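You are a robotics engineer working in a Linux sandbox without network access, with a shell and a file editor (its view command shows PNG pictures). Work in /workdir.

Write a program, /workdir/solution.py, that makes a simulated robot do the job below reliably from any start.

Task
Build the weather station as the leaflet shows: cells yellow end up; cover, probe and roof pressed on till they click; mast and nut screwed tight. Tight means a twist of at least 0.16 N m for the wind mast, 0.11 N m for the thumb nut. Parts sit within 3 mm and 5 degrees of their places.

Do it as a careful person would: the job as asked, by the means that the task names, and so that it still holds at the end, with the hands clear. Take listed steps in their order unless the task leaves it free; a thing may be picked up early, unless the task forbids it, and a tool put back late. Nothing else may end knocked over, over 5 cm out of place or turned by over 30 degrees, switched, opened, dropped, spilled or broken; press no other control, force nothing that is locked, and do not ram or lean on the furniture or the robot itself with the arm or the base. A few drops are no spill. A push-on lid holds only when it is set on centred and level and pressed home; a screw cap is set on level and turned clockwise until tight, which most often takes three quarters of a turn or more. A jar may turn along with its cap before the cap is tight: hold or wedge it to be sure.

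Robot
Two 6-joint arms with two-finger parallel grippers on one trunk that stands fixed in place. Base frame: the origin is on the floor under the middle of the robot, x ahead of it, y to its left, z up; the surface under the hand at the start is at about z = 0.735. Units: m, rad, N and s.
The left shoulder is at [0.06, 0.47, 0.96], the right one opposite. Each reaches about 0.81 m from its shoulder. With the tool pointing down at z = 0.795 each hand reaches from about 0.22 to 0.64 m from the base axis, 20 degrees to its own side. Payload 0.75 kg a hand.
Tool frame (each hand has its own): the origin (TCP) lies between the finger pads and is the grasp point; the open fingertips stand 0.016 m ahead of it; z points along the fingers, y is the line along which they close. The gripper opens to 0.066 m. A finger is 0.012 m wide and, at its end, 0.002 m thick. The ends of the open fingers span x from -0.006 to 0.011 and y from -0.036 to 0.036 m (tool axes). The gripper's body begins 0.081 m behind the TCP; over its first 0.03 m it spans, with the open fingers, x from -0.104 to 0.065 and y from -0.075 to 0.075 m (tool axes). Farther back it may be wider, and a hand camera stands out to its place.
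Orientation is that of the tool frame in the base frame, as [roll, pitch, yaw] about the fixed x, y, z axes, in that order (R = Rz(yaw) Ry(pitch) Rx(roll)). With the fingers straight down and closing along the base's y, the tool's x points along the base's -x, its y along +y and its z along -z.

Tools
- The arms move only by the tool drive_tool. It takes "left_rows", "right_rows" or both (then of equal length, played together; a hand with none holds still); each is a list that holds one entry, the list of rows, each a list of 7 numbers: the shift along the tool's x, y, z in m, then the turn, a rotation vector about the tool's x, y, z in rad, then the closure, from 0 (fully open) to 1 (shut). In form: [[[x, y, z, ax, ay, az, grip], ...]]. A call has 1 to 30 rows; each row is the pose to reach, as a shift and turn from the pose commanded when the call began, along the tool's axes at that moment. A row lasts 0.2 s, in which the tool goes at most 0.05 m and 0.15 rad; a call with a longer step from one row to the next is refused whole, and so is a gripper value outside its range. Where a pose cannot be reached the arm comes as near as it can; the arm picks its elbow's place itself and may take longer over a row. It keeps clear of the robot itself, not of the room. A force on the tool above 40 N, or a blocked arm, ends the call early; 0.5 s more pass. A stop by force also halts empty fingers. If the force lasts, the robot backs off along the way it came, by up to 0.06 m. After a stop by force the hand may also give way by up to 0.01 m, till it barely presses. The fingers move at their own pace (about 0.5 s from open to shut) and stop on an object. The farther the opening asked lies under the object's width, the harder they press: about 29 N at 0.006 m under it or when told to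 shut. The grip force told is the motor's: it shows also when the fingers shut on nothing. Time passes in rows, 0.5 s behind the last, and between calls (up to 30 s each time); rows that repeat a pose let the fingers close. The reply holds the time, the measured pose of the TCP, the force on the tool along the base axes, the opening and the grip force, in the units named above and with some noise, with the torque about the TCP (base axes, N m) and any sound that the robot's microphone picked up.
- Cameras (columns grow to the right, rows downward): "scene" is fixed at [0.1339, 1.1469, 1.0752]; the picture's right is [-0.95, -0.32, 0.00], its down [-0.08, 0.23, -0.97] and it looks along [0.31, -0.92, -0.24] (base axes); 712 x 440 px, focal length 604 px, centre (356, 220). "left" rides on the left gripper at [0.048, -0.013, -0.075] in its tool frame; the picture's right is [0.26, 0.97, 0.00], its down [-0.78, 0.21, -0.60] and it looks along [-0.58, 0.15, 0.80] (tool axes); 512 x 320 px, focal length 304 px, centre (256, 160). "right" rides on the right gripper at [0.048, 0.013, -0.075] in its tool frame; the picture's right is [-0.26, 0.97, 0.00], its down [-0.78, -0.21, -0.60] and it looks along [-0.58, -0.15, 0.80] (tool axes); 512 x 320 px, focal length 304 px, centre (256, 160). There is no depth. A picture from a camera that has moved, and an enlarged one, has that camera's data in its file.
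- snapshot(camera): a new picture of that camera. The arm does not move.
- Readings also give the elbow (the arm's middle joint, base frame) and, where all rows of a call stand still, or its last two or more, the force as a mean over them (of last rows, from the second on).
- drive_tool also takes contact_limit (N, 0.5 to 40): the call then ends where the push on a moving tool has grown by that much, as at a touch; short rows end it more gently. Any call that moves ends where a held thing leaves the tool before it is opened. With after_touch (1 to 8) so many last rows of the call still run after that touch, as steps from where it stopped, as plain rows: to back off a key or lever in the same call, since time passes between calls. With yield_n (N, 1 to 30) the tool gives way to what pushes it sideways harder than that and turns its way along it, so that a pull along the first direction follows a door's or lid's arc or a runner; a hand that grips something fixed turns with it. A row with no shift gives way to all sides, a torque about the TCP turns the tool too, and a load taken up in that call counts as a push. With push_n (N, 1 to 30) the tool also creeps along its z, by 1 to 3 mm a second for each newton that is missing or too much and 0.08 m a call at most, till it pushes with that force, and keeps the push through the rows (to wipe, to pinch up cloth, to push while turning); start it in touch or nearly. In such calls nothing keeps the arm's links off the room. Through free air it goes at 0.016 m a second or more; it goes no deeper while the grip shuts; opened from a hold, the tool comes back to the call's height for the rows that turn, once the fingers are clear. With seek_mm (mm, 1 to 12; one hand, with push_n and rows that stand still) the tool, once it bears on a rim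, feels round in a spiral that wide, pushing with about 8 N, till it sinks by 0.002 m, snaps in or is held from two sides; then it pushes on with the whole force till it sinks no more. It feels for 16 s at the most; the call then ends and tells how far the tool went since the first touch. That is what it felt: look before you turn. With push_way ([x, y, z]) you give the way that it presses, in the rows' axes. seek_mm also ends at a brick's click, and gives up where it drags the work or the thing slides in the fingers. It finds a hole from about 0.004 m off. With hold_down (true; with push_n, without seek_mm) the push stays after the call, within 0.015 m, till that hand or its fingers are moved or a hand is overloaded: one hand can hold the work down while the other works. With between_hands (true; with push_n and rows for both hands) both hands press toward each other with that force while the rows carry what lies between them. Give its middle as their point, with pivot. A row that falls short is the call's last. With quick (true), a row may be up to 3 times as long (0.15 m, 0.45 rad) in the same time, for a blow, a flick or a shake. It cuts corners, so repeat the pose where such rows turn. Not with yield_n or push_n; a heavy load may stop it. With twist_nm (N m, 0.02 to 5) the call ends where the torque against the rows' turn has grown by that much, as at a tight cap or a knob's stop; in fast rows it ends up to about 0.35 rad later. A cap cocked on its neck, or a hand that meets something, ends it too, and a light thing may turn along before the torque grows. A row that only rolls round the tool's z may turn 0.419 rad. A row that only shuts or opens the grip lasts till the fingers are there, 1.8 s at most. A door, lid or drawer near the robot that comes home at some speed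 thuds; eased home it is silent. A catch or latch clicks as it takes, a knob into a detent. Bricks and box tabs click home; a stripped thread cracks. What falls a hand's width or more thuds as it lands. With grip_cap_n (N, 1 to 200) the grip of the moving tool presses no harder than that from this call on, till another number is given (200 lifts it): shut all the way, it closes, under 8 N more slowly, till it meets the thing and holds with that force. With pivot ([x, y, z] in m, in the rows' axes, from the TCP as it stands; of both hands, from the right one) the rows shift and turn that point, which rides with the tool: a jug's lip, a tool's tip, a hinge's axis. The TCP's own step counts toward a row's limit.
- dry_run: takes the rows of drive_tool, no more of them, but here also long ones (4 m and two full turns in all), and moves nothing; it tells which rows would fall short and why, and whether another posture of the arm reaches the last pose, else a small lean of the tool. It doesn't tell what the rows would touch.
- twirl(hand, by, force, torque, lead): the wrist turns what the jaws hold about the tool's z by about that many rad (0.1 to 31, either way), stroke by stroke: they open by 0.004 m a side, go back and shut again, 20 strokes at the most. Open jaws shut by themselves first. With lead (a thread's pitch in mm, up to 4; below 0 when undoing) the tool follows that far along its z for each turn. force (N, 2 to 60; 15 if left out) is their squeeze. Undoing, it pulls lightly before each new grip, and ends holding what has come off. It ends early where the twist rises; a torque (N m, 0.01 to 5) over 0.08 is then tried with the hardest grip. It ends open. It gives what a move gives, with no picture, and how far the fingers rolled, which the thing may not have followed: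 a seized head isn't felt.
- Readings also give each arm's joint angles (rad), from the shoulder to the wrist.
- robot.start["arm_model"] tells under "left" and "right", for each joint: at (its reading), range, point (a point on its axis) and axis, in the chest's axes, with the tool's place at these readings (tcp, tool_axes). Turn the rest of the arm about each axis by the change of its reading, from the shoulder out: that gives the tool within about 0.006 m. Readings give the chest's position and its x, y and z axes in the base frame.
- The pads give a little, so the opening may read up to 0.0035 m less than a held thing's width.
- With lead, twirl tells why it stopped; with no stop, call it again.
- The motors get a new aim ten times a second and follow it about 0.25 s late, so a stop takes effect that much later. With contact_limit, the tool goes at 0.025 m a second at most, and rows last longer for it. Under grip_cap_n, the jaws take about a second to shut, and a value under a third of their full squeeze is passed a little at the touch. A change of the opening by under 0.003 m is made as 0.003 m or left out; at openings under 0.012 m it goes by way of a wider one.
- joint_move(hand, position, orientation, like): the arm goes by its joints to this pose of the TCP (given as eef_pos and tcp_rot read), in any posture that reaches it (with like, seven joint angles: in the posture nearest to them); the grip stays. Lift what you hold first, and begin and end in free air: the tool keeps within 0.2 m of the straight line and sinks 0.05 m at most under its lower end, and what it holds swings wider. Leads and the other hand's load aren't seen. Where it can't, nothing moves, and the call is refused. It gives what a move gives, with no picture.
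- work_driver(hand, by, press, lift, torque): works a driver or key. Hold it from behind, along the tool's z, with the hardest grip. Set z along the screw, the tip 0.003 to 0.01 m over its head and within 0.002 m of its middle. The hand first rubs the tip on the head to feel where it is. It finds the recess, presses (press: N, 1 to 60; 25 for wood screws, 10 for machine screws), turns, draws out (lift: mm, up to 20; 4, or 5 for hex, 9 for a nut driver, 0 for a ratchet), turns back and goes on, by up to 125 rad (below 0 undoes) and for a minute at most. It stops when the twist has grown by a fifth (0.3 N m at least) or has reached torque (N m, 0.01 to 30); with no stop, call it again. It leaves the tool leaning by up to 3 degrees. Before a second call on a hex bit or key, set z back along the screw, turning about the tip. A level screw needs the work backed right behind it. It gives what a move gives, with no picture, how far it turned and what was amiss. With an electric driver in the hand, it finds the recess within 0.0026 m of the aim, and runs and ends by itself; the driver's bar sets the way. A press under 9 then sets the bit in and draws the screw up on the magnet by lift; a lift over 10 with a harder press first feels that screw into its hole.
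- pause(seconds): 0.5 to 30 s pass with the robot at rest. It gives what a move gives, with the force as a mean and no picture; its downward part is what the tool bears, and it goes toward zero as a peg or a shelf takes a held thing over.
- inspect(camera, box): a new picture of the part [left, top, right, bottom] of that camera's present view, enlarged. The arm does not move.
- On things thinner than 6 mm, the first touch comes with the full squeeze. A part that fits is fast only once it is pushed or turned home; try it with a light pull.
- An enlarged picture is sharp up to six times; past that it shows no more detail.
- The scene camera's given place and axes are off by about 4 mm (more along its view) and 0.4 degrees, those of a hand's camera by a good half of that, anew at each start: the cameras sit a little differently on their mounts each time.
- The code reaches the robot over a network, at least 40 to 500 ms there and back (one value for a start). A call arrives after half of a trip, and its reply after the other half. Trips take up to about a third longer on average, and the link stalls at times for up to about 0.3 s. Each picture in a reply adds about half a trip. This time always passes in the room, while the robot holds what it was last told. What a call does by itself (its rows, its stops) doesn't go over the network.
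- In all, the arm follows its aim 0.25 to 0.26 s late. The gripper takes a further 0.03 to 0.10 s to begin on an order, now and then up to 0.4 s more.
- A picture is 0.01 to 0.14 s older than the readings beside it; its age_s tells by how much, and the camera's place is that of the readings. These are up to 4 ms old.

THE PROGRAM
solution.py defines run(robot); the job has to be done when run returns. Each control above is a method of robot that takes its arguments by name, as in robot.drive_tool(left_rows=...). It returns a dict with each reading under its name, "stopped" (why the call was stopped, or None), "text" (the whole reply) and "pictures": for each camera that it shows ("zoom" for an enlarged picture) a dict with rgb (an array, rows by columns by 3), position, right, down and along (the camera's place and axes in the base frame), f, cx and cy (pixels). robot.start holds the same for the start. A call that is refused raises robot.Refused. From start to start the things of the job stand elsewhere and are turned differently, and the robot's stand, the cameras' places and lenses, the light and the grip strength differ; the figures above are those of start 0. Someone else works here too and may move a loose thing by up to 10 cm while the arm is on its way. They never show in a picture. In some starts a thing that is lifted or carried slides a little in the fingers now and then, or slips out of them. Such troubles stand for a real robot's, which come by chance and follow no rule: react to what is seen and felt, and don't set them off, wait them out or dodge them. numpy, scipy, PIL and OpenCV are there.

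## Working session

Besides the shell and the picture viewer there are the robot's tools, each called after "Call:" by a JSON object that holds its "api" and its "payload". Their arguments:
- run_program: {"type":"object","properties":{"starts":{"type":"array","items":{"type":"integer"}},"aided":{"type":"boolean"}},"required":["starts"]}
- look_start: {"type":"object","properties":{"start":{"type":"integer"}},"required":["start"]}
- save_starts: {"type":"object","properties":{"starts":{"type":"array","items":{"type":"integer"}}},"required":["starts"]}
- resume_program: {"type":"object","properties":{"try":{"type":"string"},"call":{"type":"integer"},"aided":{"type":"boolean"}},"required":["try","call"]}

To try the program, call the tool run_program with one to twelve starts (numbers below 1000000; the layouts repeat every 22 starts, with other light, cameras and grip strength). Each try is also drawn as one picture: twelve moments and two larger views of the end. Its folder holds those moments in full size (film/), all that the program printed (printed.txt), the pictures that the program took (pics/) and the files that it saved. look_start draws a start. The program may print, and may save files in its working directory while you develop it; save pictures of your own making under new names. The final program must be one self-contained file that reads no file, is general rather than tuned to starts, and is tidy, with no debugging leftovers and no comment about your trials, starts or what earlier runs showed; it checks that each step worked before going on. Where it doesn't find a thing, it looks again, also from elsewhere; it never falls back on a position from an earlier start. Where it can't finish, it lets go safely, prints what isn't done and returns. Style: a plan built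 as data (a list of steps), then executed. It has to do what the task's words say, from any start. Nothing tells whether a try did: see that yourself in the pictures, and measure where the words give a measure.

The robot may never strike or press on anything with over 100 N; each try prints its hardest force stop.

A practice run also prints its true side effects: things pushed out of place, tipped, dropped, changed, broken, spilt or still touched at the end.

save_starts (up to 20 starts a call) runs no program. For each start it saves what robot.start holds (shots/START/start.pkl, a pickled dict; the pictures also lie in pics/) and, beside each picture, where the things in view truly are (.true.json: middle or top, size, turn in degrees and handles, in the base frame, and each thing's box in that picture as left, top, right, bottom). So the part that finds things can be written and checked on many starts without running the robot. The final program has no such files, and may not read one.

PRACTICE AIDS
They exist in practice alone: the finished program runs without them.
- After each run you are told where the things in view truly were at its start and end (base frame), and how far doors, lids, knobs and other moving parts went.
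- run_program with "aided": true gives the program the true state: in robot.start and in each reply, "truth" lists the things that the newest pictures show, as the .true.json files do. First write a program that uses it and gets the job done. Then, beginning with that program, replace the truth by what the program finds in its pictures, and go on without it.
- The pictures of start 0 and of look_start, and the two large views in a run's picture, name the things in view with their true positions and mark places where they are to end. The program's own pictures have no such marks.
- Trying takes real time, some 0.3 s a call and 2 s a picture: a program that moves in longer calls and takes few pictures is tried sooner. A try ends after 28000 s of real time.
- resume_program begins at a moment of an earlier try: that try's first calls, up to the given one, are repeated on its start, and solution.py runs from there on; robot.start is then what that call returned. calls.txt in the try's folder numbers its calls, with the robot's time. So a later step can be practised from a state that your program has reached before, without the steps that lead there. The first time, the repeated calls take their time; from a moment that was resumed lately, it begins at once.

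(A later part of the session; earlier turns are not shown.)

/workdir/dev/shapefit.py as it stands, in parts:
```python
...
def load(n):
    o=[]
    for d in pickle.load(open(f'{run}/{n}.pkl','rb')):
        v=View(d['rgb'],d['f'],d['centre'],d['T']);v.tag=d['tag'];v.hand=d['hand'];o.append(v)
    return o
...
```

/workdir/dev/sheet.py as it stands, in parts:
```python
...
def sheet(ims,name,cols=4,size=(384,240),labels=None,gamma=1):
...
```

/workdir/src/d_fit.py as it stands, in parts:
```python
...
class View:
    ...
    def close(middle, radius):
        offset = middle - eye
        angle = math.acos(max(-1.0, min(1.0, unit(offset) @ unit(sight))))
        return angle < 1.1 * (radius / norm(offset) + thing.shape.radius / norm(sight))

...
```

```bash
cd /workdir && cat src/d_fit.py dev/found.py
```

```text
# ------------------------------------------------------- pictures and fitting

def sigmoid(x):
    return 0.5 + 0.5 * np.tanh(0.5 * x)


def likeness(rgb, colour):
    """How much balanced pixels look like a colour of the kit, from 0 to 1."""
    r, g, b = np.moveaxis(np.log(rgb + 6.0), -1, 0)
    light, warm = np.log(rgb.mean(-1) + 6.0), r - b
    if colour == "blue":
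        return sigmoid((-warm - 0.35) / 0.09)
    if colour == "red":
        return sigmoid((r - g - 0.60) / 0.07)
    if colour == "yellow":
        return sigmoid((g - b - 0.58) / 0.07) * sigmoid((0.42 - (r - g)) / 0.05)
    if colour == "mat":
        return sigmoid((r - g - 0.23) / 0.02) * sigmoid((0.5 - (r - g)) / 0.04) * sigmoid((warm - 0.5) / 0.05)
    if colour == "black":
        return sigmoid((math.log(68) - light) / 0.16) * sigmoid((0.5 - warm) / 0.1)
    if colour == "shade":
        return np.full(light.shape, 0.6)
    plain = sigmoid((0.21 - warm) / 0.05) * sigmoid((warm + 0.4) / 0.06)
    if colour == "white":
        return plain * sigmoid((light - math.log(115)) / 0.2)
    return plain * sigmoid((light - math.log(66)) / 0.16)


def contrast_cues(rgb, colour):
    """Measures that fall by about 1 where a part of this colour gives way to its background."""
    r, g, b = np.moveaxis(np.log(rgb + 6.0), -1, 0)
    light, warm = np.log(rgb.mean(-1) + 6.0), r - b
    return np.array({"blue": [-warm / 0.3], "red": [(r - g) / 0.25], "yellow": [(g - b) / 0.25],
                     "black": [-(light + 0.6 * warm) / 0.5], "shade": [-light / 0.25],
                     "white": [-abs(warm) / 0.15, light / 0.4], "grey": [-abs(warm) / 0.2, light / 0.7],
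                     "mat": [(r - g) / 0.12, -light / 0.4]}[colour])


class View:
    """A picture with its camera's pose, and the mask of what no hand hides."""

    def __init__(self, rgb, f, centre, T, arm=None, q=None):
        self.rgb, self.f, self.centre, self.T = np.asarray(rgb), f, np.asarray(centre, float), T
        self.arm, self.q = arm, q
        self.size = np.array(self.rgb.shape[1::-1])
        self.free = np.ones(self.rgb.shape[:2], bool)
        self.gain = np.ones(3, np.float32)

    def project(self, points):
        local = (np.asarray(points) - self.T[:3, 3]) @ self.T[:3, :3]
        return local[..., :2] / np.maximum(local[..., 2:], 0.004) * self.f + self.centre

    def rays(self, pixels):
        return np.c_[(pixels - self.centre) / self.f, np.ones(len(pixels))] @ self.T[:3, :3].T

    def depth(self, points):
        return (np.asarray(points) - self.T[:3, 3]) @ self.T[:3, 2]

    def shows(self, pixels):
        """Whether pixels lie in the picture, clear of the hands."""
        inside = ((pixels >= 1) & (pixels < self.size - 1)).all(-1)
        u, v = np.moveaxis(np.clip(pixels, 0, self.size - 1).astype(int), -1, 0)
        return inside & self.free[v, u]

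    def colours(self, pixels):
        """The balanced colours at a two-dimensional array of pixels."""
        return cv2.remap(self.rgb, (pixels - 0.5).astype(np.float32), None, cv2.INTER_LINEAR,
                         borderMode=cv2.BORDER_REPLICATE) * self.gain

    def cover(self, point_sets, grow=0):
        """The mask of the pixels that these convex point sets cover."""
        mask = np.zeros(self.free.shape, np.uint8)
        for points in point_sets:
            if self.depth(points).max() > 0.01:
                corners = np.clip(self.project(points) - 0.5, -30000, 30000) * 16
                cv2.fillConvexPoly(mask, cv2.convexHull(corners.astype(np.int32)), 1, shift=4)
        if grow:
            return cv2.distanceTransform(1 - mask, cv2.DIST_L2, 3) <= grow
        return mask > 0


def in_line(view, thing, others):
    """The (piece, pose) pairs of other things that the view shows close to this thing."""
    eye, found = view.T[:3, 3], []
    sight = thing.middle - eye

    def close(middle, radius):
        offset = middle - eye
        angle = math.acos(max(-1.0, min(1.0, unit(offset) @ unit(sight))))
        return angle < 1.1 * (radius / norm(offset) + thing.shape.radius / norm(sight))

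    for other in others:
        if other is not thing and close(other.middle, other.shape.radius):
            found += [(p, other.T) for p in other.shape.solids if close(apply(other.T, p.middle), p.radius)]
    return found


def outline(view, thing, around, count=90):
    """Points on the thing's visible contours: places, outward normals, piece numbers."""
    eye, shape, found = view.T[:3, 3], thing.shape, []
    spacing = max(2.0, 6 * shape.radius * view.f / view.depth(thing.middle) / count)
    for number, piece in enumerate(shape.pieces):
        points = apply(thing.T, piece.points)
        if piece.facing is not None and unit(eye - points[0]) @ thing.T[:3, :3] @ piece.facing < 0.3:
            continue
        pixels = view.project(points)
        first = cv2.convexHull(pixels.astype(np.float32), returnPoints=False)[:, 0]
        second = np.roll(first, -1)
        sides = pixels[second] - pixels[first]
        lengths = np.linalg.norm(sides, axis=1) + 1e-9
        ends = np.cumsum(lengths)
        along = np.arange(spacing / 2, ends[-1], spacing)
        k = np.searchsorted(ends, along)
        share = (1 - (ends[k] - along) / lengths[k])[:, None]
        found.append(np.c_[points[first[k]] * (1 - share) + points[second[k]] * share,
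                           sides[k][:, ::-1] * [1, -1] / lengths[k, None], np.full(len(k), number)])
    found = np.vstack(found)
    found = found[view.shows(view.project(found[:, :3]))]
    places, normals, numbers = found[:, :3], found[:, 3:5], found[:, 5].astype(int)
    colours = np.array([p.colour for p in shape.pieces])[numbers]
    depth = view.depth(places)
    rays = view.rays(view.project(places) + normals * np.maximum(1.0, 0.3 * MM * view.f / depth)[:, None])
    visible = np.ones(len(places), bool)
    for piece, T in [(p, thing.T) for p in shape.solids] + around:
        entry = piece.entry((eye - T[:3, 3]) @ T[:3, :3], rays @ T[:3, :3])
        visible &= (entry > depth - 1.5 * MM) & ~(np.isfinite(entry) & (colours == piece.colour))
    return places[visible], normals[visible], numbers[visible]


def find_edges(view, pixels, normals, colours, reach):
    """Searches along each normal for the edge of that colour: offsets in pixels, and weights."""
    step, side = max(0.5, reach / 12), 4
    count = math.ceil(reach / step) + side + 1
    offsets = np.arange(-count, count + 1) * step
    line = pixels[:, None] + offsets[None, :, None] * normals[:, None]
    across = normals[:, None, ::-1] * [1, -1] * step
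    rgb = sum(view.colours(line + k * across) for k in (-1.5, 0, 1.5)) / 3
    level = np.sqrt(rgb + 8.0)
    level = np.concatenate([level, 1.5 * (level[..., :1] - level[..., 2:])], -1)
    slope = np.linalg.norm(ndimage.gaussian_filter1d(level, 1.0, axis=1, order=1), axis=2)
    fitting = np.full(slope.shape, 0.6)
    for colour in set(colours) - {"steel"}:
        smooth = ndimage.uniform_filter1d(rgb[colours == colour], 3, axis=1)
        cue, like = contrast_cues(smooth, colour), likeness(smooth, colour)
        drop = (np.roll(cue, side - 1, 2) - np.roll(cue, 1 - side, 2)).max(0).clip(0, 1)
        fitting[colours == colour] = drop * (0.35 + 0.65 * np.roll(like, side - 1, 1)) \
            * (1 - 0.7 * np.roll(like, 1 - side, 1))
    peak = (slope >= np.roll(slope, 1, 1)) & (slope >= np.roll(slope, -1, 1)) & (np.abs(offsets) <= reach)
    clear = ndimage.minimum_filter1d(view.shows(line), 2 * side - 1, axis=1)
    strength = slope / (slope + 0.25) * fitting * peak * clear
    best = np.argmax(strength * np.exp(-0.5 * (offsets / reach) ** 2), 1).clip(1, len(offsets) - 2)
    rows = np.arange(len(best))
    a, b, c = (slope[rows, best + k] for k in (-1, 0, 1))
    fine = np.clip(0.5 * (a - c) / np.minimum(a - 2 * b + c, -1e-6), -0.5, 0.5)
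    weight = strength[rows, best]
    return offsets[best] + fine * step, np.where(weight > 0.08, weight, 0.0)


def belief(thing, shift, turn, axes=np.eye(3)):
    """A prior for fit(): the present pose, with its spread along and about the given axes."""
    frame = np.kron(np.eye(2), axes)
    spread = np.r_[np.broadcast_to(shift, 3), np.broadcast_to(turn, 3)]
    return thing.T.copy(), frame @ np.diag(spread ** -2.0) @ frame.T


def fit(beliefs, views, scene=(), reaches=(3, 2, 1.2, 0.8), wobble=0.4 * MM):
    """Moves things until their contours lie on the pictures' edges.

    `beliefs` maps each thing to its prior, `reaches` are the search widths in mm,
    and each picture may shift as a whole by about `wobble`.  Returns, for each
    thing, the share of its contour points that found an edge, and their number.
    """
    things = list(beliefs)
    scene = things + [t for t in scene if t not in beliefs]
    around = {(i, j): in_line(view, thing, scene) for i, thing in enumerate(things) for j, view in enumerate(views)}
    size, slips = 6 * len(things) + 2 * len(views), np.zeros((len(views), 2))
    for reach in np.array(reaches) * MM:
        terms = []
        for (i, j), pieces in around.items():
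            thing, view = things[i], views[j]
            if view.depth(thing.middle) < 0.03:
                continue
            pieces = in_line(view, thing, scene) if len(things) > 1 else pieces
            places, normals, numbers = outline(view, thing, pieces)
            if len(places) < 4:
                continue
            scale = view.f / view.depth(thing.middle)
            pixels, wide = view.project(places), max(reach * scale, 1.6)
            colours = np.array([p.colour for p in thing.shape.pieces])[numbers]
            offsets, weights = find_edges(view, pixels + slips[j] * scale, normals, colours, wide)
            back = np.c_[normals, -((pixels - view.centre) * normals).sum(1) / view.f] @ view.T[:3, :3].T
            back *= (view.f / view.depth(places))[:, None]
            J = np.zeros((len(places), size))
            J[:, 6 * i:6 * i + 6] = np.c_[back, np.cross(places - thing.middle, back)]
            J[:, size - 2 * len(views) + 2 * j:][:, :2] = normals * scale
            noise = math.hypot(0.3, 0.08 * MM * scale) * math.sqrt(max(1.0, len(places) / 12))
            terms.append((i, J, offsets, weights / noise ** 2, max(0.25 * wide, 0.6), scale))
        H0, g0 = np.zeros((size, size)), np.zeros(size)
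        for i, thing in enumerate(things):
            T, stiffness = beliefs[thing]
            centre = pose(thing.shape.middle)
            H0[6 * i:6 * i + 6, 6 * i:6 * i + 6] = stiffness
            g0[6 * i:6 * i + 6] = stiffness @ difference(thing.T @ centre, T @ centre)
        rest = np.arange(6 * len(things), size)
        H0[rest, rest], g0[rest] = wobble ** -2, -slips.ravel() * wobble ** -2
        step = np.zeros(size)
        for soft in (4, 2, 1, 1, 1):
            H, g = H0.copy(), g0.copy()
            for _, J, offsets, weights, width, _ in terms:
                w = weights / (1 + ((offsets - J @ step) / (soft * width)) ** 2) ** 2
                H, g = H + J.T * w @ J, g + J.T * w @ offsets
            step = np.linalg.solve(H, g)
        for i, thing in enumerate(things):
            thing.T = shifted(turned(thing.T, step[6 * i + 3:6 * i + 6], thing.middle), step[6 * i:6 * i + 3])
        slips += step[rest].reshape(-1, 2)
    support = {}
    for i, thing in enumerate(things):
        hits = [(weights > 0) & (np.abs(offsets - J @ step) < max(0.9, 0.45 * MM * scale))
                for k, J, offsets, weights, _, scale in terms if k == i]
        hits = np.concatenate(hits) if hits else np.zeros(1, bool)
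        support[thing] = float(hits.mean()), int(hits.sum())
    return support
import pickle
class View:
    def __init__(s,pic,arm=None,q=None,T=None):
        s.rgb=np.asarray(pic['rgb']);s.f=pic['f'];s.centre=np.array([pic['cx'],pic['cy']]);s.arm=arm;s.q=q
        s.T=T if T is not None else arm.camera_at(q,arm.errors); s.free=None
    def project(s,P):
        c=apply(inv(s.T),P);return c[...,:2]/c[...,2:]*s.f+s.centre
class Arm:
    def __init__(s,robot,name):
        s.robot=robot;s.name=name;st=robot.start
        s.shoulder=np.array(st['arm_model'][name]['point'][1])+st['chest position']
        s.take(st);s.aim=s.read.copy();s.errors=np.zeros(11);s.closure=0
        s.mount=inv(s.read)@camera_pose(st['pictures'][name])
    def take(s,r):
        s.r=r;s.read=pose(r[s.name+'_eef_pos'],Rotation.from_euler('xyz',r[s.name+'_tcp_rot']).as_matrix());s.q=inverse(s.shoulder,s.read);s.width=r[s.name+'_width']
    def hand_at(s,q,e): return forward(s.shoulder,q+np.r_[e[:5],0])@pose(e[5:8],rot(e[8:]))
    def camera_at(s,q,e): return s.hand_at(q,e)@s.mount
    def joints(s,T): e=s.errors;return inverse(s.shoulder,T@inv(pose(e[5:8],rot(e[8:]))))-np.r_[e[:5],0]
    def play(s,ps,**k):
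        for i in range(0,len(ps),30):
            rows=[[*(inv(s.aim)@P)[:3,3],*rotvec((inv(s.aim)@P)[:3,:3]),s.closure] for P in ps[i:i+30]]
            r=s.robot.drive_tool(**{s.name+'_rows':[rows]},**k);s.take(r);s.aim=ps[i:i+30][-1]
            if r['stopped']: print('stopped',r['stopped']);s.aim=s.read.copy();break
        return r
    def go(s,T,hold=1):
        q0=inverse(s.shoulder,s.aim);q=s.joints(T)
        if joint_margin(q)<0: print('limit',s.name,np.round(q,2))
        n=1
        while True:
            ps=[forward(s.shoulder,q0+(q-q0)*i/n) for i in range(n+1)]
            d=np.array([difference(a,b) for a,b in zip(ps,ps[1:])])
            if np.linalg.norm(d[:,:3],axis=1).max()<.045 and np.linalg.norm(d[:,3:],axis=1).max()<.14:break
            n+=1
        return s.play(ps[1:]+[ps[-1]]*hold)
    def look(s,box=None):
        pic=s.robot.snapshot(camera=s.name)['pictures'][s.name] if box is None else s.robot.inspect(camera=s.name,box=[int(b) for b in box])['pictures']['zoom']
        v=View(pic,s,inverse(s.shoulder,camera_pose(pic)@inv(s.mount)));v.width=s.width;return v
    def zoom(s,p,r):
        c=apply(inv(s.camera_at(s.q,s.errors)),p);uv=c[:2]/c[2]*303.8+[256,160];h=max(27,r/c[2]*304);w=h*1.6
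        uv=np.clip(uv,[w,h],[512-w,320-h]);return s.look([uv[0]-w,uv[1]-h,uv[0]+w,uv[1]+h])
    def __getstate__(s): return {k:v for k,v in s.__dict__.items() if k!='robot'}
# x, y (to the hand's own side), z, azimuth, tilt, twist about the vertical
SURVEY=[(.25,.48,1.05,15,-18,0),(.34,.42,1.07,60,-8,0),(.37,.52,1.07,0,0,0),(.50,.44,1.05,65,0,0),(.50,.52,1.05,0,5,0),
 (.55,.58,1.02,0,0,-85),(.55,.42,1.03,0,15,-45),(.44,.36,1.07,-30,15,0),(.38,.46,1.03,-90,0,0),(.25,.30,1.05,10,-20,0),(.25,.06,1.04,0,-16,0),(.36,.20,1.08,0,0,45),
 (.48,.22,1.05,-25,10,0),(.54,.24,1.01,-60,25,30),(.50,.12,1.03,-10,28,0),(.44,.10,1.08,20,20,-30),(.36,.06,1.05,0,0,0),(.42,.0,1.02,-45,25,45),(.40,.22,1.0,-80,20,50),(.50,.34,1.0,0,0,-100)]
def survey(arms):
    views=[]
    for a,b in ((arms[0],arms[1]),(arms[1],arms[0])):
        sg=1 if a.name=='left' else -1
        b.go(pose([.25,-sg*.45,1.08],pointing(0)))
        vs=[]
        for x,y,z,az,t,tw in SURVEY:
            a.go(pose([x,sg*y,z],pointing(sg*az*DEG,t*DEG,-sg*tw*DEG)),hold=2);vs.append(a.look())
        m=np.percentile([v.rgb.max(2) for v in vs],80,axis=0)<95
        for v in vs:v.free=~m
        views+=vs
    arms[1].go(pose([.25,-.45,1.08],pointing(0)))
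    return views
def dump(name,views): pickle.dump([dict(rgb=v.rgb,f=v.f,centre=v.centre,T=v.T,q=v.q,hand=v.arm.name,width=v.width,tag=getattr(v,'tag',None),other=getattr(v,'other',None)) for v in views],open(name,'wb'))
```

```bash
cd /workdir && cat dev/shapefit.py dev/e3.py dev/e4.py dev/sheet.py dev/ortho.py dev/grip.py; cat shots/9/*.true.json shots/9/pics/*scene*.true.json 2>/dev/null | head -c 3000; ls shots/9 shots/9/pics
```

```text
import sys;sys.path.insert(0,'dev')
from sheet import *
import pickle
from scipy.optimize import least_squares
for f in('a_base','b_shapes','d_fit'):exec(open(f'src/{f}.py').read())
np.set_printoptions(suppress=True,precision=2,linewidth=170)
def L(c,*x,**k): return lathe(c,*zip(x[::2],x[1::2]),**k)
def rotor(R,H,zc,rc,dc,ra,off):
    o=[L('black',R,0,R,H),hole(4.6,H)]
    for k in range(3):
        A=rot_z(k*120*DEG)
        o+=[block('black',(9,dc-rc+2),(-ra,ra),(zc-ra,zc+ra),A),lathe('black',*[(rc*math.cos(a),off+rc*math.sin(a)) for a in np.radians([0,20,40,60,78])],at=A@[dc,0,zc],axes=A@rot_x(SG*90*DEG),sides=20)]
    return o
SG=1
def vane(R,H,zb,b,n0,n1,n2,rn,f0,f1,f2,f3,fz0,fz1,fz2):
    X=rot_y(90*DEG)
    return [L('red',R,0,R,H),hole(4.6,H),block('red',(f0,n0),(-b,b),(zb-b,zb+b)),lathe('steel',(b,n0),(rn,n0+4),(rn,n1),(.5,n2),at=(0,0,zb),axes=X,sides=16),
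      Piece(np.array([(x,y,z) for x,z in((f0,fz0),(f0,fz1),(f1,fz2),(f2,fz2),(f3,fz0)) for y in(-1,1)])*MM,'red')]
def base(hx,hy,h,e,xt,rt,ht,xh,lx,ly,hh,xw,rw,hw,xr,rr,hr,d,r1,r2,r3):
    return [Piece(np.array([(x*(hx-k),y*(hy-k),z) for k,z in((0,0),(0,h-e),(e,h)) for x in(-1,1) for y in(-1,1)])*MM,'grey'),L('black',rt,h,rt,ht,at=(xt,0,0)),block('black',(xh-lx,xh+lx),(-ly,ly),(h,hh)),L('black',rw,h,rw,hw,at=(xw,0,0)),L('black',rr,h,rr,hr,at=(xr,0,0)),
      hole(r1,ht,(xt,0,0)),hole(r2,hh,(xh-d,0,0)),hole(r2,hh,(xh+d,0,0)),hole(r3,hw,(xw,0,0))]
M={'cell':(lambda r,a,b:[L('black',r,0,r,a),L('yellow',r,a,r,b)],[7,36,48.5]),
'louvre':(lambda r,a,r2,h,q:[L('white',r,0,r,a,r2,h),hole(q,h)],[26,8,9,13,7.7]),
'roof':(lambda r,a,b,c,h:[L('blue',r,0,r,a,20,b,11,c,2,h)],[26,11,15,18,19]),
'nut':(lambda r,a,r2,h:[L('blue',r,0,r,a,r2,h)],[13,14,11,16]),
'ring':(lambda r,h,q:[L('white',r,0,r,h),hole(q,h)],[11,8,4.5]),
'tube':(lambda r,h:[L('grey',r,0,r,h)],[17,70]),
'funnel':(lambda r,a,r2,b,R,c,h:[L('black',r,0,r,a),L('black',r2,a,r2,b,R,c,R,h)],[13,9,17,13,26,23,32]),
'probe':(lambda r,a,r2,h:[L('red',r,15,r,a,r2,h)],[7,70,5.5,72]),
'mast':(lambda R,a,b,r,c,q,d,q2,h:[L('black',R,a,R,b),L('steel',r,b,r,c),L('steel',q,c,q,d,q2,h)],[14,10,24,9,98,4,168,2.8,170]),
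'cover':(lambda a,b,h:[block('blue',(-a,a),(-b,b),(0,h))],[23.5,14,55]),
'rotor':(rotor,[10,30,15,12,48,2,0]),
'vane':(vane,[11,20,10,2.5,45,62,78,6,-50,-72,-84,-86,2,15,40]),
'base':(base,[150,42.5,24,2,-112,15,36,-38,21,11.5,60,38,15,36,112,21,41,9.5,4,7.7,4.5])}
SHAPES={k:Shape(*f(*x)) for k,(f,x) in M.items()}
run='runs/007_start1'
def load(n):
    o=[]
    for d in pickle.load(open(f'{run}/{n}.pkl','rb')):
        v=View(d['rgb'],d['f'],d['centre'],d['T']);v.tag=d['tag'];v.hand=d['hand'];o.append(v)
    return o
V=load('close');S=load('survey')
for h in HANDS:
    m=ndimage.binary_dilation(np.percentile([v.rgb.max(2) for v in S if v.hand==h],70,axis=0)<110,iterations=3)
    for v in V+S:
        if v.hand==h:
            k=303.8/v.f;v.free=cv2.warpAffine(m.astype(np.uint8),np.array([[k,0,256-v.centre[0]*k],[0,k,160-v.centre[1]*k]]),(512,320),flags=cv2.WARP_INVERSE_MAP)==0
for h in HANDS:
    cs=[v.rgb[v.free&(likeness(v.rgb*1.,'mat')>.5)] for v in S if v.hand==h];g=np.array([134,95,62])/np.median(np.vstack(cs),0)
    for v in V+S:
        if v.hand==h:v.gain=g
    if 'expo' in sys.argv:
        for p in([.46,.1,.749],[.46,.3,.749],[.46,-.25,.749]):print([int(v.rgb[int(u[1]),int(u[0]),0]) for v in V+S if v.hand==h and v.shows(u:=v.project(np.array(p)))])
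if 'expo' in sys.argv:sys.exit()
V=[v for v in V if v.tag not in('grip','own')]
truth=pickle.load(open(run+'/cal.pkl','rb'))['truth']
things=[]
for t in truth+[dict(name='base',centre=[.54,.1,.774],yaw=-90,tilt=0)]:
    k=t['name'].split()[-1].replace('spacer','ring');R=rot_z(t['yaw']*DEG)@rot_x(t['tilt']*DEG)
    if k=='vane': R=R@rot_z(math.pi)
    th=Thing(k,pose(np.array(t['centre'])+[0,.0005,.005]-R@(th0:=SHAPES[k].middle*[k=='vane',0,1]),R));th.truth=t;things.append(th)
    if k=='probe':th.T[2,3]=.755
    if k=='mast':th.T[2,3]=.754
def draw(v,ths):
    im=cv2.resize((255*(v.rgb/255.)**.6).astype(np.uint8),None,fx=1,fy=1)
    for th in ths:
        P,N,I=outline(v,th,in_line(v,th,things),300)
        for u in v.project(P): cv2.circle(im,(int(u[0]*16-8),int(u[1]*16-8)),8,(0,255,0),-1,shift=4)
    return im
ims=[]
for kind in sys.argv[1:]:
    f,x=M[kind];x=np.array(x,float);x0=x.copy();ths=[t for t in things if t.kind==kind]
    W={t:[v for v in V+S if v.shows(v.project(t.middle)) and v.depth(t.middle)>.05 and (v.f>320 or kind in('base','mast','vane','rotor')) or (kind=='base' and v.tag in('wind','temp','rain','holder'))or(kind=='mast' and v.tag in('foot','tip'))] for t in ths}
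    if kind in('rotor','cover'):
        t=ths[0];best=[];T0=t.T
        for SG in(1,-1):
          SHAPES[kind]=Shape(*f(*x))
          for a in range(0,120,30):
            t.T=turned(T0,[0,0,a*DEG],t.middle if kind=='cover' else T0[:3,3]);s=fit({t:belief(t,.01,(.02,.02,.3))},W[t],things,(8,6,4,2,1))[t];best.append((s[0],SG,a,t.T));t.T=T0
        _,SG,a,t.T=max(best,key=lambda b:b[0]);print(SG,a)
    for it,reach in enumerate((4,3,2,1.5,1,1,.8)):
        SHAPES[kind]=Shape(*f(*x));E=[]
        for t in ths:
            sup=fit({t:belief(t,(.01,.01,.01),(.01,.01,.3))},W[t],things,(5,reach) if it==0 else (reach,))
            for v in W[t]:
                P,N,I=outline(v,t,in_line(v,t,things),200)
                if len(P)<5:continue
                sc=v.f/v.depth(t.middle);u=v.project(P);o,w=find_edges(v,u,N,np.array([p.colour for p in t.shape.pieces])[I],max(1.6,reach*MM*sc))
                E.append((t,v,(u+N*o[:,None])[w>0],I[w>0],sc))
        n=len(x);m=len(ths)
        def res(z):
            ps=f(*z[:n]);r=[(z[:n]-x0)*.15,z[n+3*m:]*2,z[n:n+3*m]*.1]
            for e,(t,v,u,I,sc) in enumerate(E):
                T=shifted(t.T,z[n+3*ths.index(t):][:3]*MM);uu=u+z[n+3*m+2*e:][:2]*MM*sc
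                for i in np.unique(I):
                    px=v.project(apply(T,ps[i].points));h=px[cv2.convexHull(px.astype(np.float32),returnPoints=False)[:,0]];s=np.roll(h,-1,0)-h;nn=s[:,::-1]*[1,-1]/np.linalg.norm(s,axis=1)[:,None]
                    r.append((uu[I==i]@nn.T-(h*nn).sum(1)).max(1)/math.hypot(.5,.15*MM*sc)*.3)
            return np.concatenate(r)
        z=np.r_[x,np.zeros(3*m+2*len(E))];r0=res(z);J=np.array([(res(z+d)-r0)/.02 for d in np.eye(len(z))*.02]).T;dz=z*0
        for _ in range(6):
            w=1/(1+((r0+J@dz)/(.3*max(1,reach*1.5)))**2);w[:len(z)]=1;dz=-np.linalg.solve(J.T*w@J,J.T*w@r0)
        x=x+dz[:n]
        for i,t in enumerate(ths):t.T=shifted(t.T,dz[n+3*i:][:3]*MM)
    SHAPES[kind]=Shape(*f(*x))
    print(kind,x,sup[t],[ (np.round(t.T[:3,3]*1e3-np.r_[t.truth['centre'][:2],0]*1e3,1)) for t in ths])
    ws=sorted(W[ths[0]],key=lambda v:-len(outline(v,ths[0],[],300)[0])*v.f)
    ims+=[draw(v,ths)[::-1,::-1] for v in ws[:3 if len(sys.argv)<5 else 1]]
sheet(ims,'pics/a.png',3,(512,320))
def run(robot):
    import time
    np.set_printoptions(suppress=True,precision=2,linewidth=150)
    arms=[Arm(robot,h) for h in HANDS];views=survey(arms)
    dump('raw.pkl',views)
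    t=time.time();X=calibrate(arms,views);print(len(X),time.time()-t)
    for a in arms:print(np.degrees(a.errors[:5]),a.errors[5:8]*1e3,np.degrees(a.errors[8:]))
    dump('survey.pkl',views);pickle.dump(dict(X=X,truth=robot.start.get('truth'),errors=[a.errors for a in arms],mount=[a.mount for a in arms],sh=[a.shoulder for a in arms]),open('cal.pkl','wb'))
    out=[]
    things=[(t['name'],np.array(t['centre']),max(t['size'])) for t in robot.start['truth']]
    mast=[c for n,c,s in things if n=='wind mast'][0];b=mast*[1,1,0]+[0,.225,.78]
    things+=[('temp',b+[0,.11,0],.04),('holder',b+[0,.035,.01],.05),('wind',b+[0,-.035,0],.04),('rain',b+[0,-.11,0],.05),('foot',mast-[0,0,.075],.05),('tip',mast+[0,0,.07],.04),('rack',b+[.09,.26,-.03],.1),('peg',b+[.105,-.176,-.03],.04)]
    for a in arms:
        for n,c,sz in sorted(things,key=lambda t:t[1][1]):
            if (c[1]>b[1]-.05)!=(a.name=='left'):continue
            a0=heading(c-a.shoulder)
            for az,tl in ((-.7,.35),(.7,.35),(0,-.15)):
                R=pointing(a0+az,tl);ray=R@a.mount[:3,:3]@unit([0,-.25,1])
                for d in np.arange(.15,.5,.01):
                    T=pose(c-d*ray-R@a.mount[:3,3],R)
                    if T[2,3]>.965 and joint_margin(a.joints(T))>0:
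                        a.go(T,2);v=a.zoom(c,max(sz*.6,.022));v.tag=n;out.append(v);break
        a.go(pose([.25,a.shoulder[1],1.08],pointing(0)))
    L,R=arms
    for a,o,sg in ((L,R,1),(R,L,-1)):
        o.go(pose([.33,-sg*.15,1.1],pointing(sg*90*DEG,45*DEG)))
        for g in (0,.75):
          a.closure=g
          for az in (0,-45,-90):
            a.go(pose([.33,sg*.14,1.0],pointing(sg*az*DEG)),3)
            for v in (o.look(),o.zoom(a.read[:3,3],.03)):
                v.tag='grip';v.other=(a.hand_at(a.q,a.errors),a.width);out.append(v)
        for g in (0,.2,.4,.6,.8,.95):
            a.closure=g;a.play([a.aim]*4);v=a.look();v.tag='own';out.append(v)
        a.closure=0
        a.go(pose([.25,a.shoulder[1],1.08],pointing(0)));o.go(pose([.25,o.shoulder[1],1.08],pointing(0)))
    dump('close.pkl',out)

def run(robot):
    np.set_printoptions(suppress=True,precision=2,linewidth=150)
    arms=[Arm(robot,h) for h in HANDS];views=survey(arms)
    dump('raw.pkl',views)
    X=calibrate(arms,views);print(len(X))
    dump('survey.pkl',views);pickle.dump(dict(X=X,truth=robot.start.get('truth'),errors=[a.errors for a in arms],mount=[a.mount for a in arms],sh=[a.shoulder for a in arms]),open('cal.pkl','wb'))
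import numpy as np,cv2
from PIL import Image
def sheet(ims,name,cols=4,size=(384,240),labels=None,gamma=1):
    a=[]
    for i,x in enumerate(ims):
        x=cv2.resize((255*(x/255.)**gamma).astype(np.uint8),size,interpolation=cv2.INTER_AREA if size[0]<x.shape[1] else cv2.INTER_CUBIC)
        if labels: cv2.putText(x,str(labels[i]),(2,12),0,.45,(255,0,255),1)
        a.append(x)
    while len(a)%cols:a.append(a[0]*0)
    Image.fromarray(np.vstack([np.hstack(a[i:i+cols]) for i in range(0,len(a),cols)])).save(name)
import sys;sys.path.insert(0,'dev')
from sheet import *
import pickle
exec(open('src/a_base.py').read())
V=pickle.load(open(sys.argv[1]+'/survey.pkl','rb'))
for h in HANDS:
    m=np.percentile([v['rgb'].max(2) for v in V if v['hand']==h],80,axis=0)<95
    for v in V:
        if v['hand']==h: v['free']=~m
s=.001;W,Hh=1300,600;st=[]
for v in V:
    K=np.array([[v['f'],0,v['centre'][0]-.5],[0,v['f'],v['centre'][1]-.5],[0,0,1]]);P=K@inv(v['T'])[:3]
    M=P@np.array([[0,-s,.82],[-s,0,.70],[0,0,.746],[0,0,1]])
    a=cv2.warpPerspective(np.dstack([v['rgb'],v['free']*255]).astype(np.uint8),M,(W,Hh),flags=cv2.INTER_LINEAR|cv2.WARP_INVERSE_MAP)
    st.append(a)
st=np.array(st);ok=st[...,3]>250;cnt=ok.sum(0)
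im=np.zeros((Hh,W,3),np.uint8)
for c in range(3):
    x=np.where(ok,st[...,c],255);x.sort(0);im[...,c]=np.take_along_axis(x,(cnt//2)[None].clip(0,len(x)-1),0)[0]
cv=np.dstack([np.clip(cnt*20,0,255)]*3).astype(np.uint8);cv[cnt<4]=(255,0,0);cv[cnt<2]=(0,0,255)
for x in np.arange(.3,.81,.1): cv2.putText(im,'%.1f'%x,(0,int((.82-x)/s)),0,.4,(0,0,255))
for y in np.arange(-.5,.7,.1): cv2.putText(im,'|%.1f'%y,(int((.7-y)/s),590),0,.4,(0,0,255))
Image.fromarray(np.vstack([im,cv2.resize(cv,(W,Hh//2))])).save('pics/a.png')
import sys;sys.path.insert(0,'dev')
from sheet import *
import pickle
exec(open('src/a_base.py').read())
V=pickle.load(open('runs/007_start1/close.pkl','rb'))
ims=[]
for i in (57,58,61,62,63,68):
    v=V[i];H,w=v['other'];im=cv2.resize((255*(v['rgb']/255.)**.5).astype(np.uint8),None,fx=1.5,fy=1.5,interpolation=cv2.INTER_CUBIC)
    def pr(P):
        c=apply(inv(v['T'])@H,P);return ((c[...,:2]/c[...,2:]*v['f']+v['centre'])*1.5-.5)
    st=.01 if i%2==0 else .02
    side=i in(57,58,63)
    for a in np.arange(-.12,.1201,st):
      for z in np.arange(-.2,.0201,st):
        P=np.array([a,-w/2*(i==58),z]) if side else np.array([0,a,z]);u=pr(P)
        if 0<u[0]<768 and 0<u[1]<480: cv2.circle(im,tuple(np.round(u).astype(int).tolist()),2 if abs(a)<1e-6 or abs(z)<1e-6 else 1,(255,0,0) if abs(a)<1e-6 or abs(z)<1e-6 else (0,255,0),-1)
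    ims.append(im[::-1,::-1])
sheet(ims,'pics/a.png',2,(768,480))
{"time_s": 0.0, "things": [{"name": "penlight cell", "centre": [0.594, 0.364, 0.769], "size": [0.014, 0.014, 0.05], "yaw": -168.0, "tilt": 0, "foot_top_z": [0.744, 0.794], "box": [255, 269, 266, 298]}, {"name": "penlight cell", "centre": [0.567, 0.556, 0.76], "size": [0.014, 0.014, 0.05], "yaw": 43.0, "tilt": 0, "foot_top_z": [0.735, 0.785], "box": [195, 350, 211, 385]}, {"name": "shield louvre", "centre": [0.401, 0.282, 0.75], "size": [0.052, 0.052, 0.013], "yaw": 49.0, "tilt": 0, "foot_top_z": [0.744, 0.757], "box": [373, 282, 405, 304]}, {"name": "shield louvre", "centre": [0.321, 0.447, 0.741], "size": [0.052, 0.052, 0.013], "yaw": 107.0, "tilt": 0, "foot_top_z": [0.735, 0.748], "box": [386, 360, 425, 391]}, {"name": "shield louvre", "centre": [0.626, 0.068, 0.75], "size": [0.052, 0.052, 0.013], "yaw": -4.0, "tilt": 0, "foot_top_z": [0.744, 0.757], "box": [309, 209, 334, 224]}, {"name": "shield louvre", "centre": [0.518, 0.402, 0.75], "size": [0.052, 0.052, 0.013], "yaw": 46.0, "tilt": 0, "foot_top_z": [0.744, 0.757], "box": [274, 306, 309, 330]}, {"name": "rain tube", "centre": [0.602, -0.362, 0.77], "size": [0.034, 0.034, 0.07], "yaw": -51.0, "tilt": 0, "foot_top_z": [0.735, 0.805], "box": [392, 132, 403, 160]}, {"name": "rain funnel", "centre": [0.632, -0.13, 0.76], "size": [0.052, 0.052, 0.032], "yaw": 115.0, "tilt": 0, "foot_top_z": [0.744, 0.776], "box": [343, 168, 365, 186]}, {"name": "cup rotor", "centre": [0.678, -0.239, 0.759], "size": [0.1, 0.111, 0.03], "yaw": 80.0, "tilt": 0, "foot_top_z": [0.744, 0.774], "box": [341, 149, 380, 170]}, {"name": "wind vane", "centre": [0.417, 0.067, 0.764], "size": [0.164, 0.022, 0.04], "yaw": 124.0, "tilt": 0, "foot_top_z": [0.744, 0.784], "box": [404, 214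, 432, 254]}, {"name": "cell cover", "centre": [0.678, 0.52, 0.758], "size": [0.047, 0.028, 0.055], "yaw": -120.0, "tilt": 90, "foot_top_z": [0.744, 0.772], "box": [131, 311, 179, 356]}, {"name": "temperature probe", "centre": [0.63, 0.315, 0.786], "size": [0.014, 0.014, 0.072], "yaw": -90.0, "tilt": 0, "foot_top_z": [0.75, 0.822], "box": [251, 236, 262, 270]}, {"name": "shield roof", "centre": [0.463, 0.522, 0.753], "size": [0.052, 0.052, 0.019], "yaw": -156.0, "tilt": 0, "foot_top_z": [0.744, 0.763], "box": [265, 361, 305, 395]}, {"name": "wind mast", "centre": [0.54, -0.125, 0.834], "size": [0.028, 0.028, 0.17], "yaw": -90.0, "tilt": 0, "foot_top_z": [0.749, 0.919], "box": [383, 118, 396, 187]}, {"name": "thumb nut", "centre": [0.469, -0.21, 0.752], "size": [0.026, 0.026, 0.016], "yaw": -122.0, "tilt": 0, "foot_top_z": [0.744, 0.76], "box": [423, 175, 434, 184]}, {"name": "weather station base", "centre": [0.54, 0.1, 0.774], "size": [0.3, 0.085, 0.06], "yaw": -90.0, "tilt": 0, "foot_top_z": [0.744, 0.804], "box": [300, 188, 396, 271]}]}shots/9:
pics
start.pkl

shots/9/pics:
000_left.json
000_left.png
000_left.true.json
000_right.json
000_right.png
000_right.true.json
000_scene.json
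000_scene.png
000_scene.true.json
```

View /workdir/start0/pics/000_scene.png

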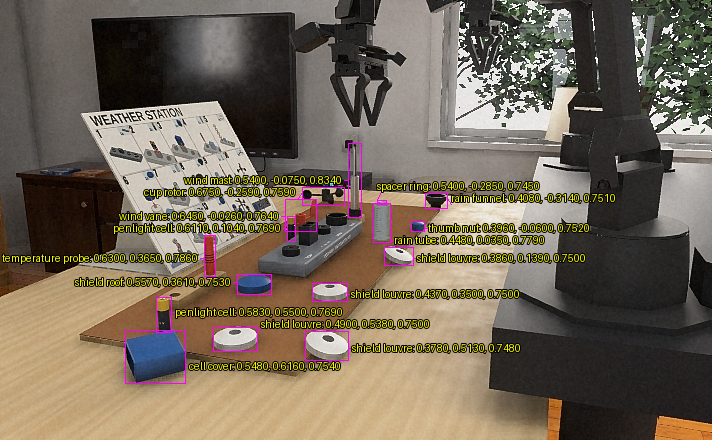

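```bash
cd /workdir && python dev/grip.py && cp pics/a.png pics/g.png && python dev/ortho.py runs/008_start2 && cat runs/007_start1/printed.txt | head -20; python - <<'E'
import pickle,numpy as np
s=pickle.load(open('shots/9/start.pkl','rb'))
print(s.keys()); print(s['text'][:1500])
E
```

```text
727 7.2673726081848145
[ 0.62 -0.56 -0.12 -1.51  1.01] [ 2.36  1.26 -2.61] [ 0.03 -0.05 -5.39]
[ 0.16 -0.44 -0.2  -0.33  0.79] [-1.84  1.2   2.1 ] [ 0.07 -0.24  3.34]
dict_keys(['stopped', 'text', 'clock', 'left_eef_pos', 'left_tcp_rot', 'left_ft_force', 'left_torque', 'left_width', 'left_grip_force', 'left_joint angles', 'left_elbow', 'right_eef_pos', 'right_tcp_rot', 'right_ft_force', 'right_torque', 'right_width', 'right_grip_force', 'right_joint angles', 'right_elbow', 'chest position', 'chest axes', 'pictures', 'arm_model'])
clock: 0.0
left_eef_pos: [0.3179, 0.1535, 1.0284]
left_tcp_rot: [3.131, -0.011, 3.138]
left_ft_force: [0.9, -0.3, 1.3]
left_torque: [0.01, -0.01, 0.0]
left_width: 0.066
left_grip_force: 0.0
left_joint angles: [0.887, 0.178, 0.0, 1.447, 0.002, 1.532, 0.883]
left_elbow: [0.131, 0.383, 1.2451]
right_eef_pos: [0.3356, -0.1064, 1.0252]
right_tcp_rot: [-3.127, -0.01, -3.136]
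right_ft_force: [0.1, 0.1, -0.3]
right_torque: [0.07, -0.02, 0.02]
right_width: 0.066
right_grip_force: 0.0
right_joint angles: [0.922, 0.354, 0.0, 1.204, 0.0, 1.602, 0.916]
right_elbow: [0.1569, -0.3429, 1.221]
chest position: [0.0001, 0.0001, 0.9601]
chest axes: [[1.0, 0.0, 0.0], [0.0, 1.0, 0.0], [0.0, 0.0, 1.0]]
```

View /workdir/pics/g.png

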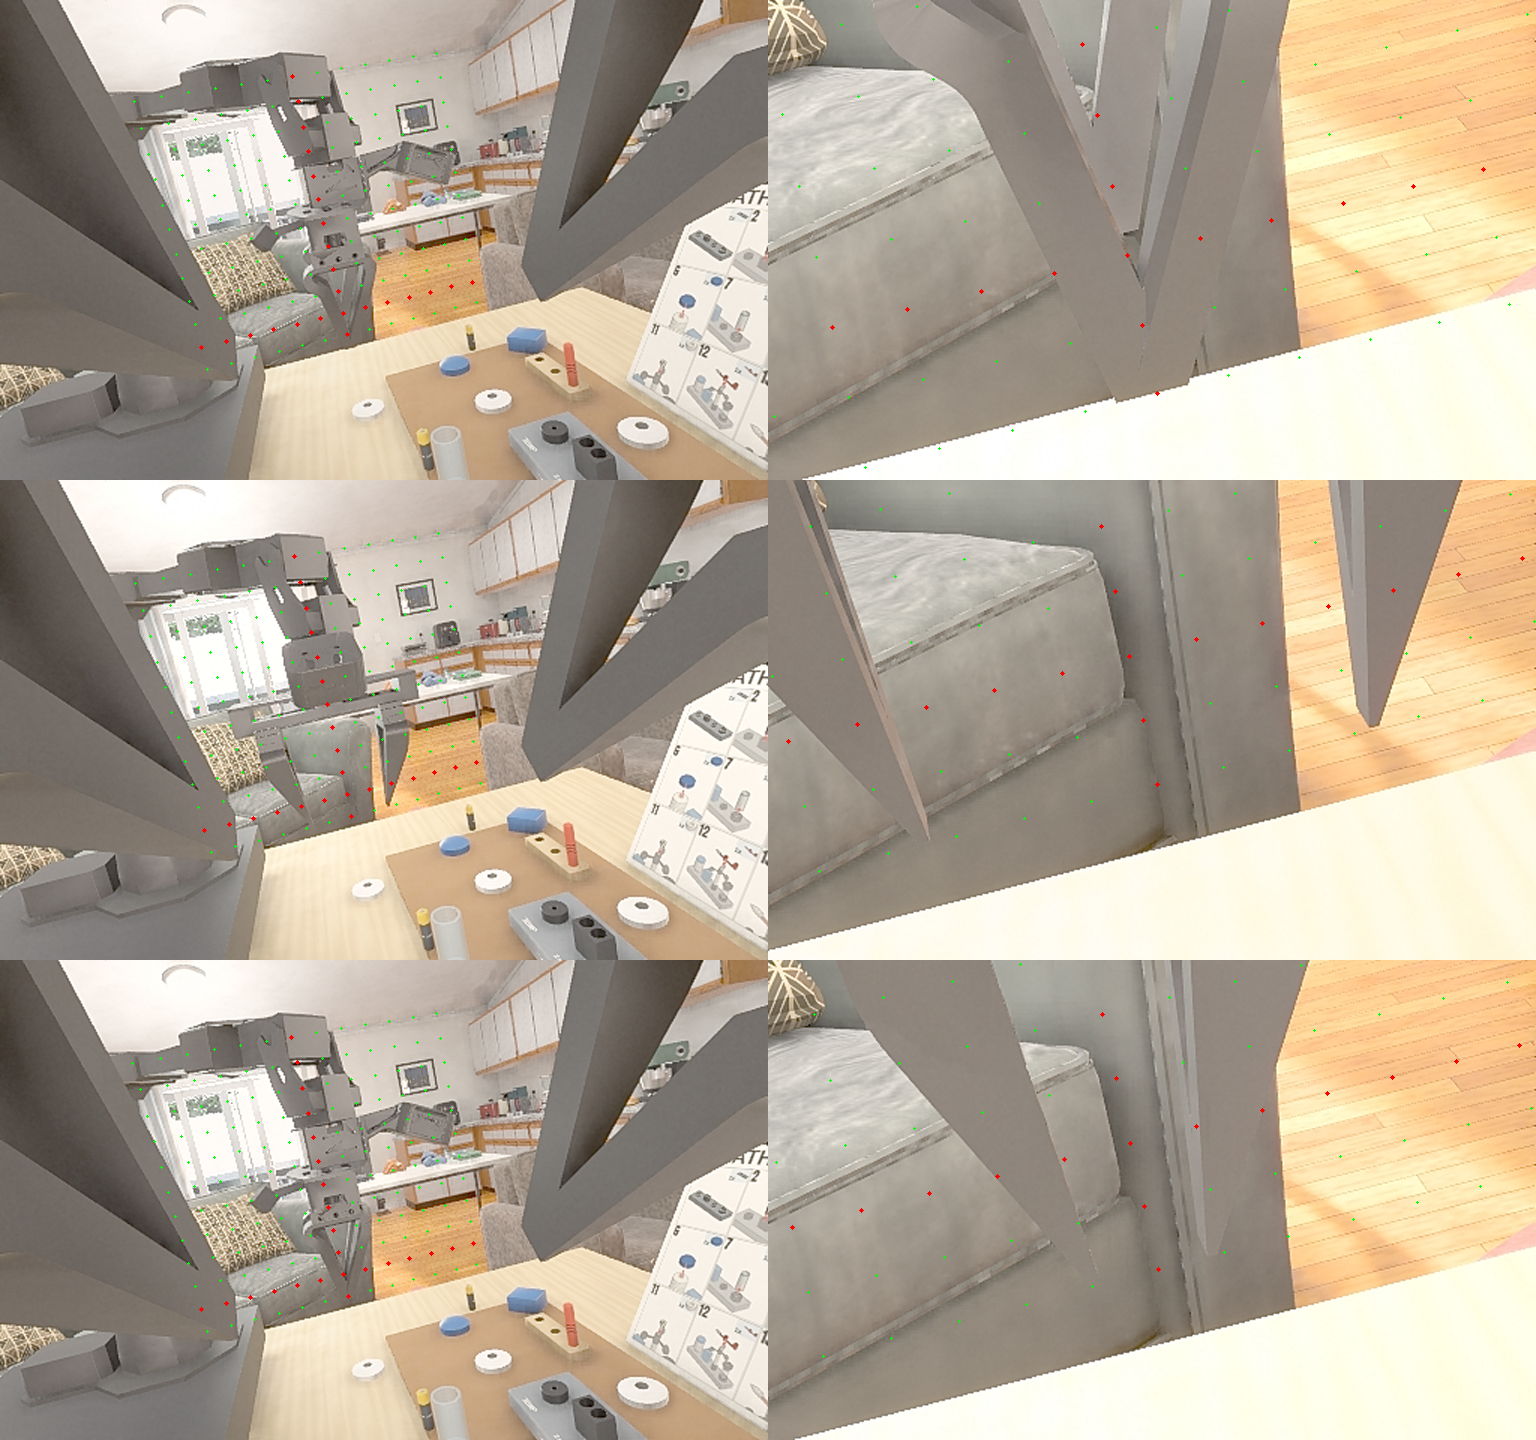

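View /workdir/pics/a.png

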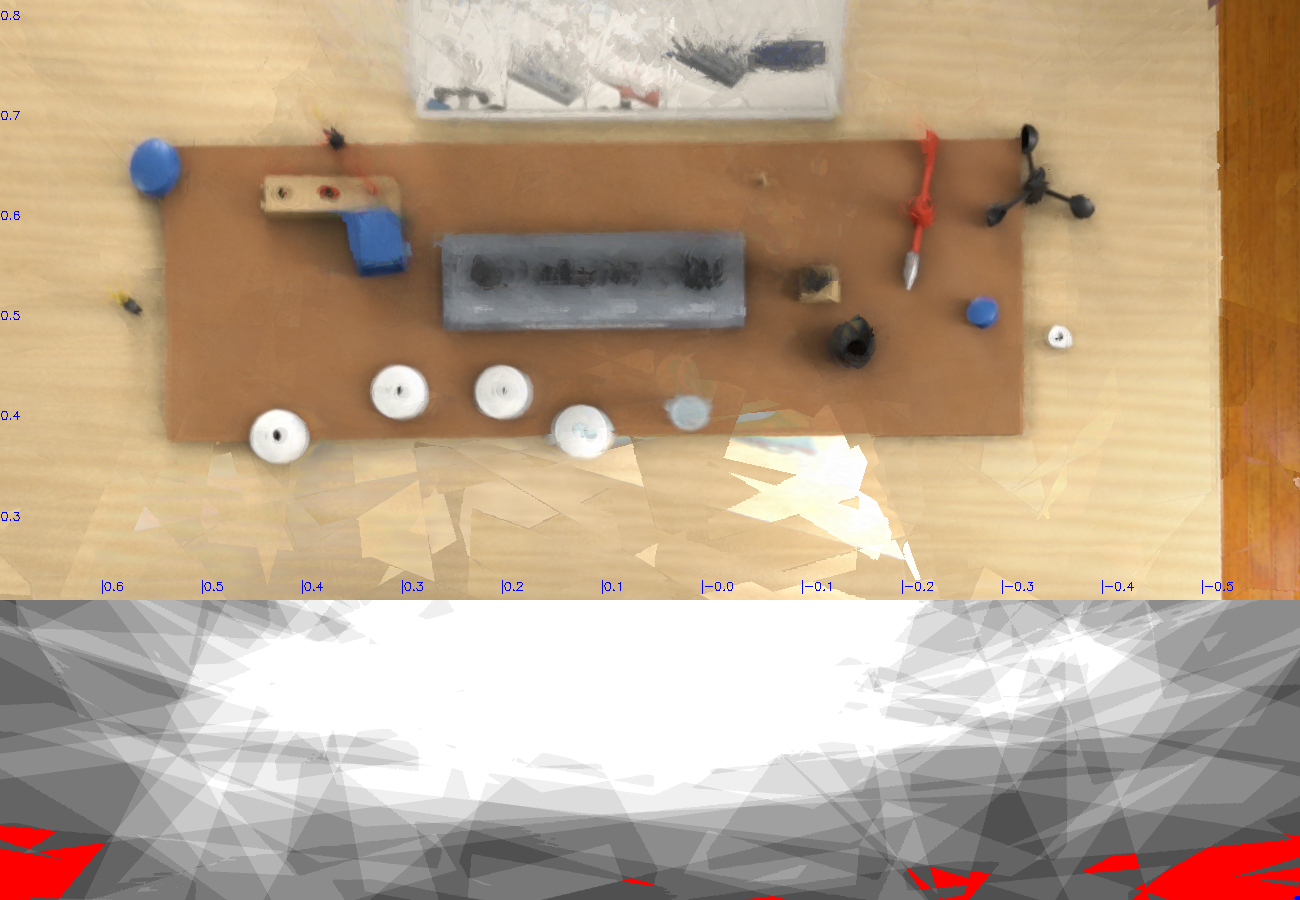

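```bash
cd /workdir && cat > dev/own.py <<'E'
import sys;sys.path.insert(0,'dev')
from sheet import *
import pickle
V=pickle.load(open('runs/007_start1/close.pkl','rb'))
ims=[V[i]['rgb'] for i in (69,71,73,87,89,91)]
print([V[i]['width'] for i in (69,70,71,72,73,74,87,88,89,90,91,92)])
sheet(ims,'pics/a.png',3,(512,320),gamma=.5)
E
python dev/own.py
```

```text
[0.0659, 0.053, 0.0398, 0.0269, 0.013, 0.0038, 0.0659, 0.053, 0.0398, 0.0259, 0.013, 0.0038]
```

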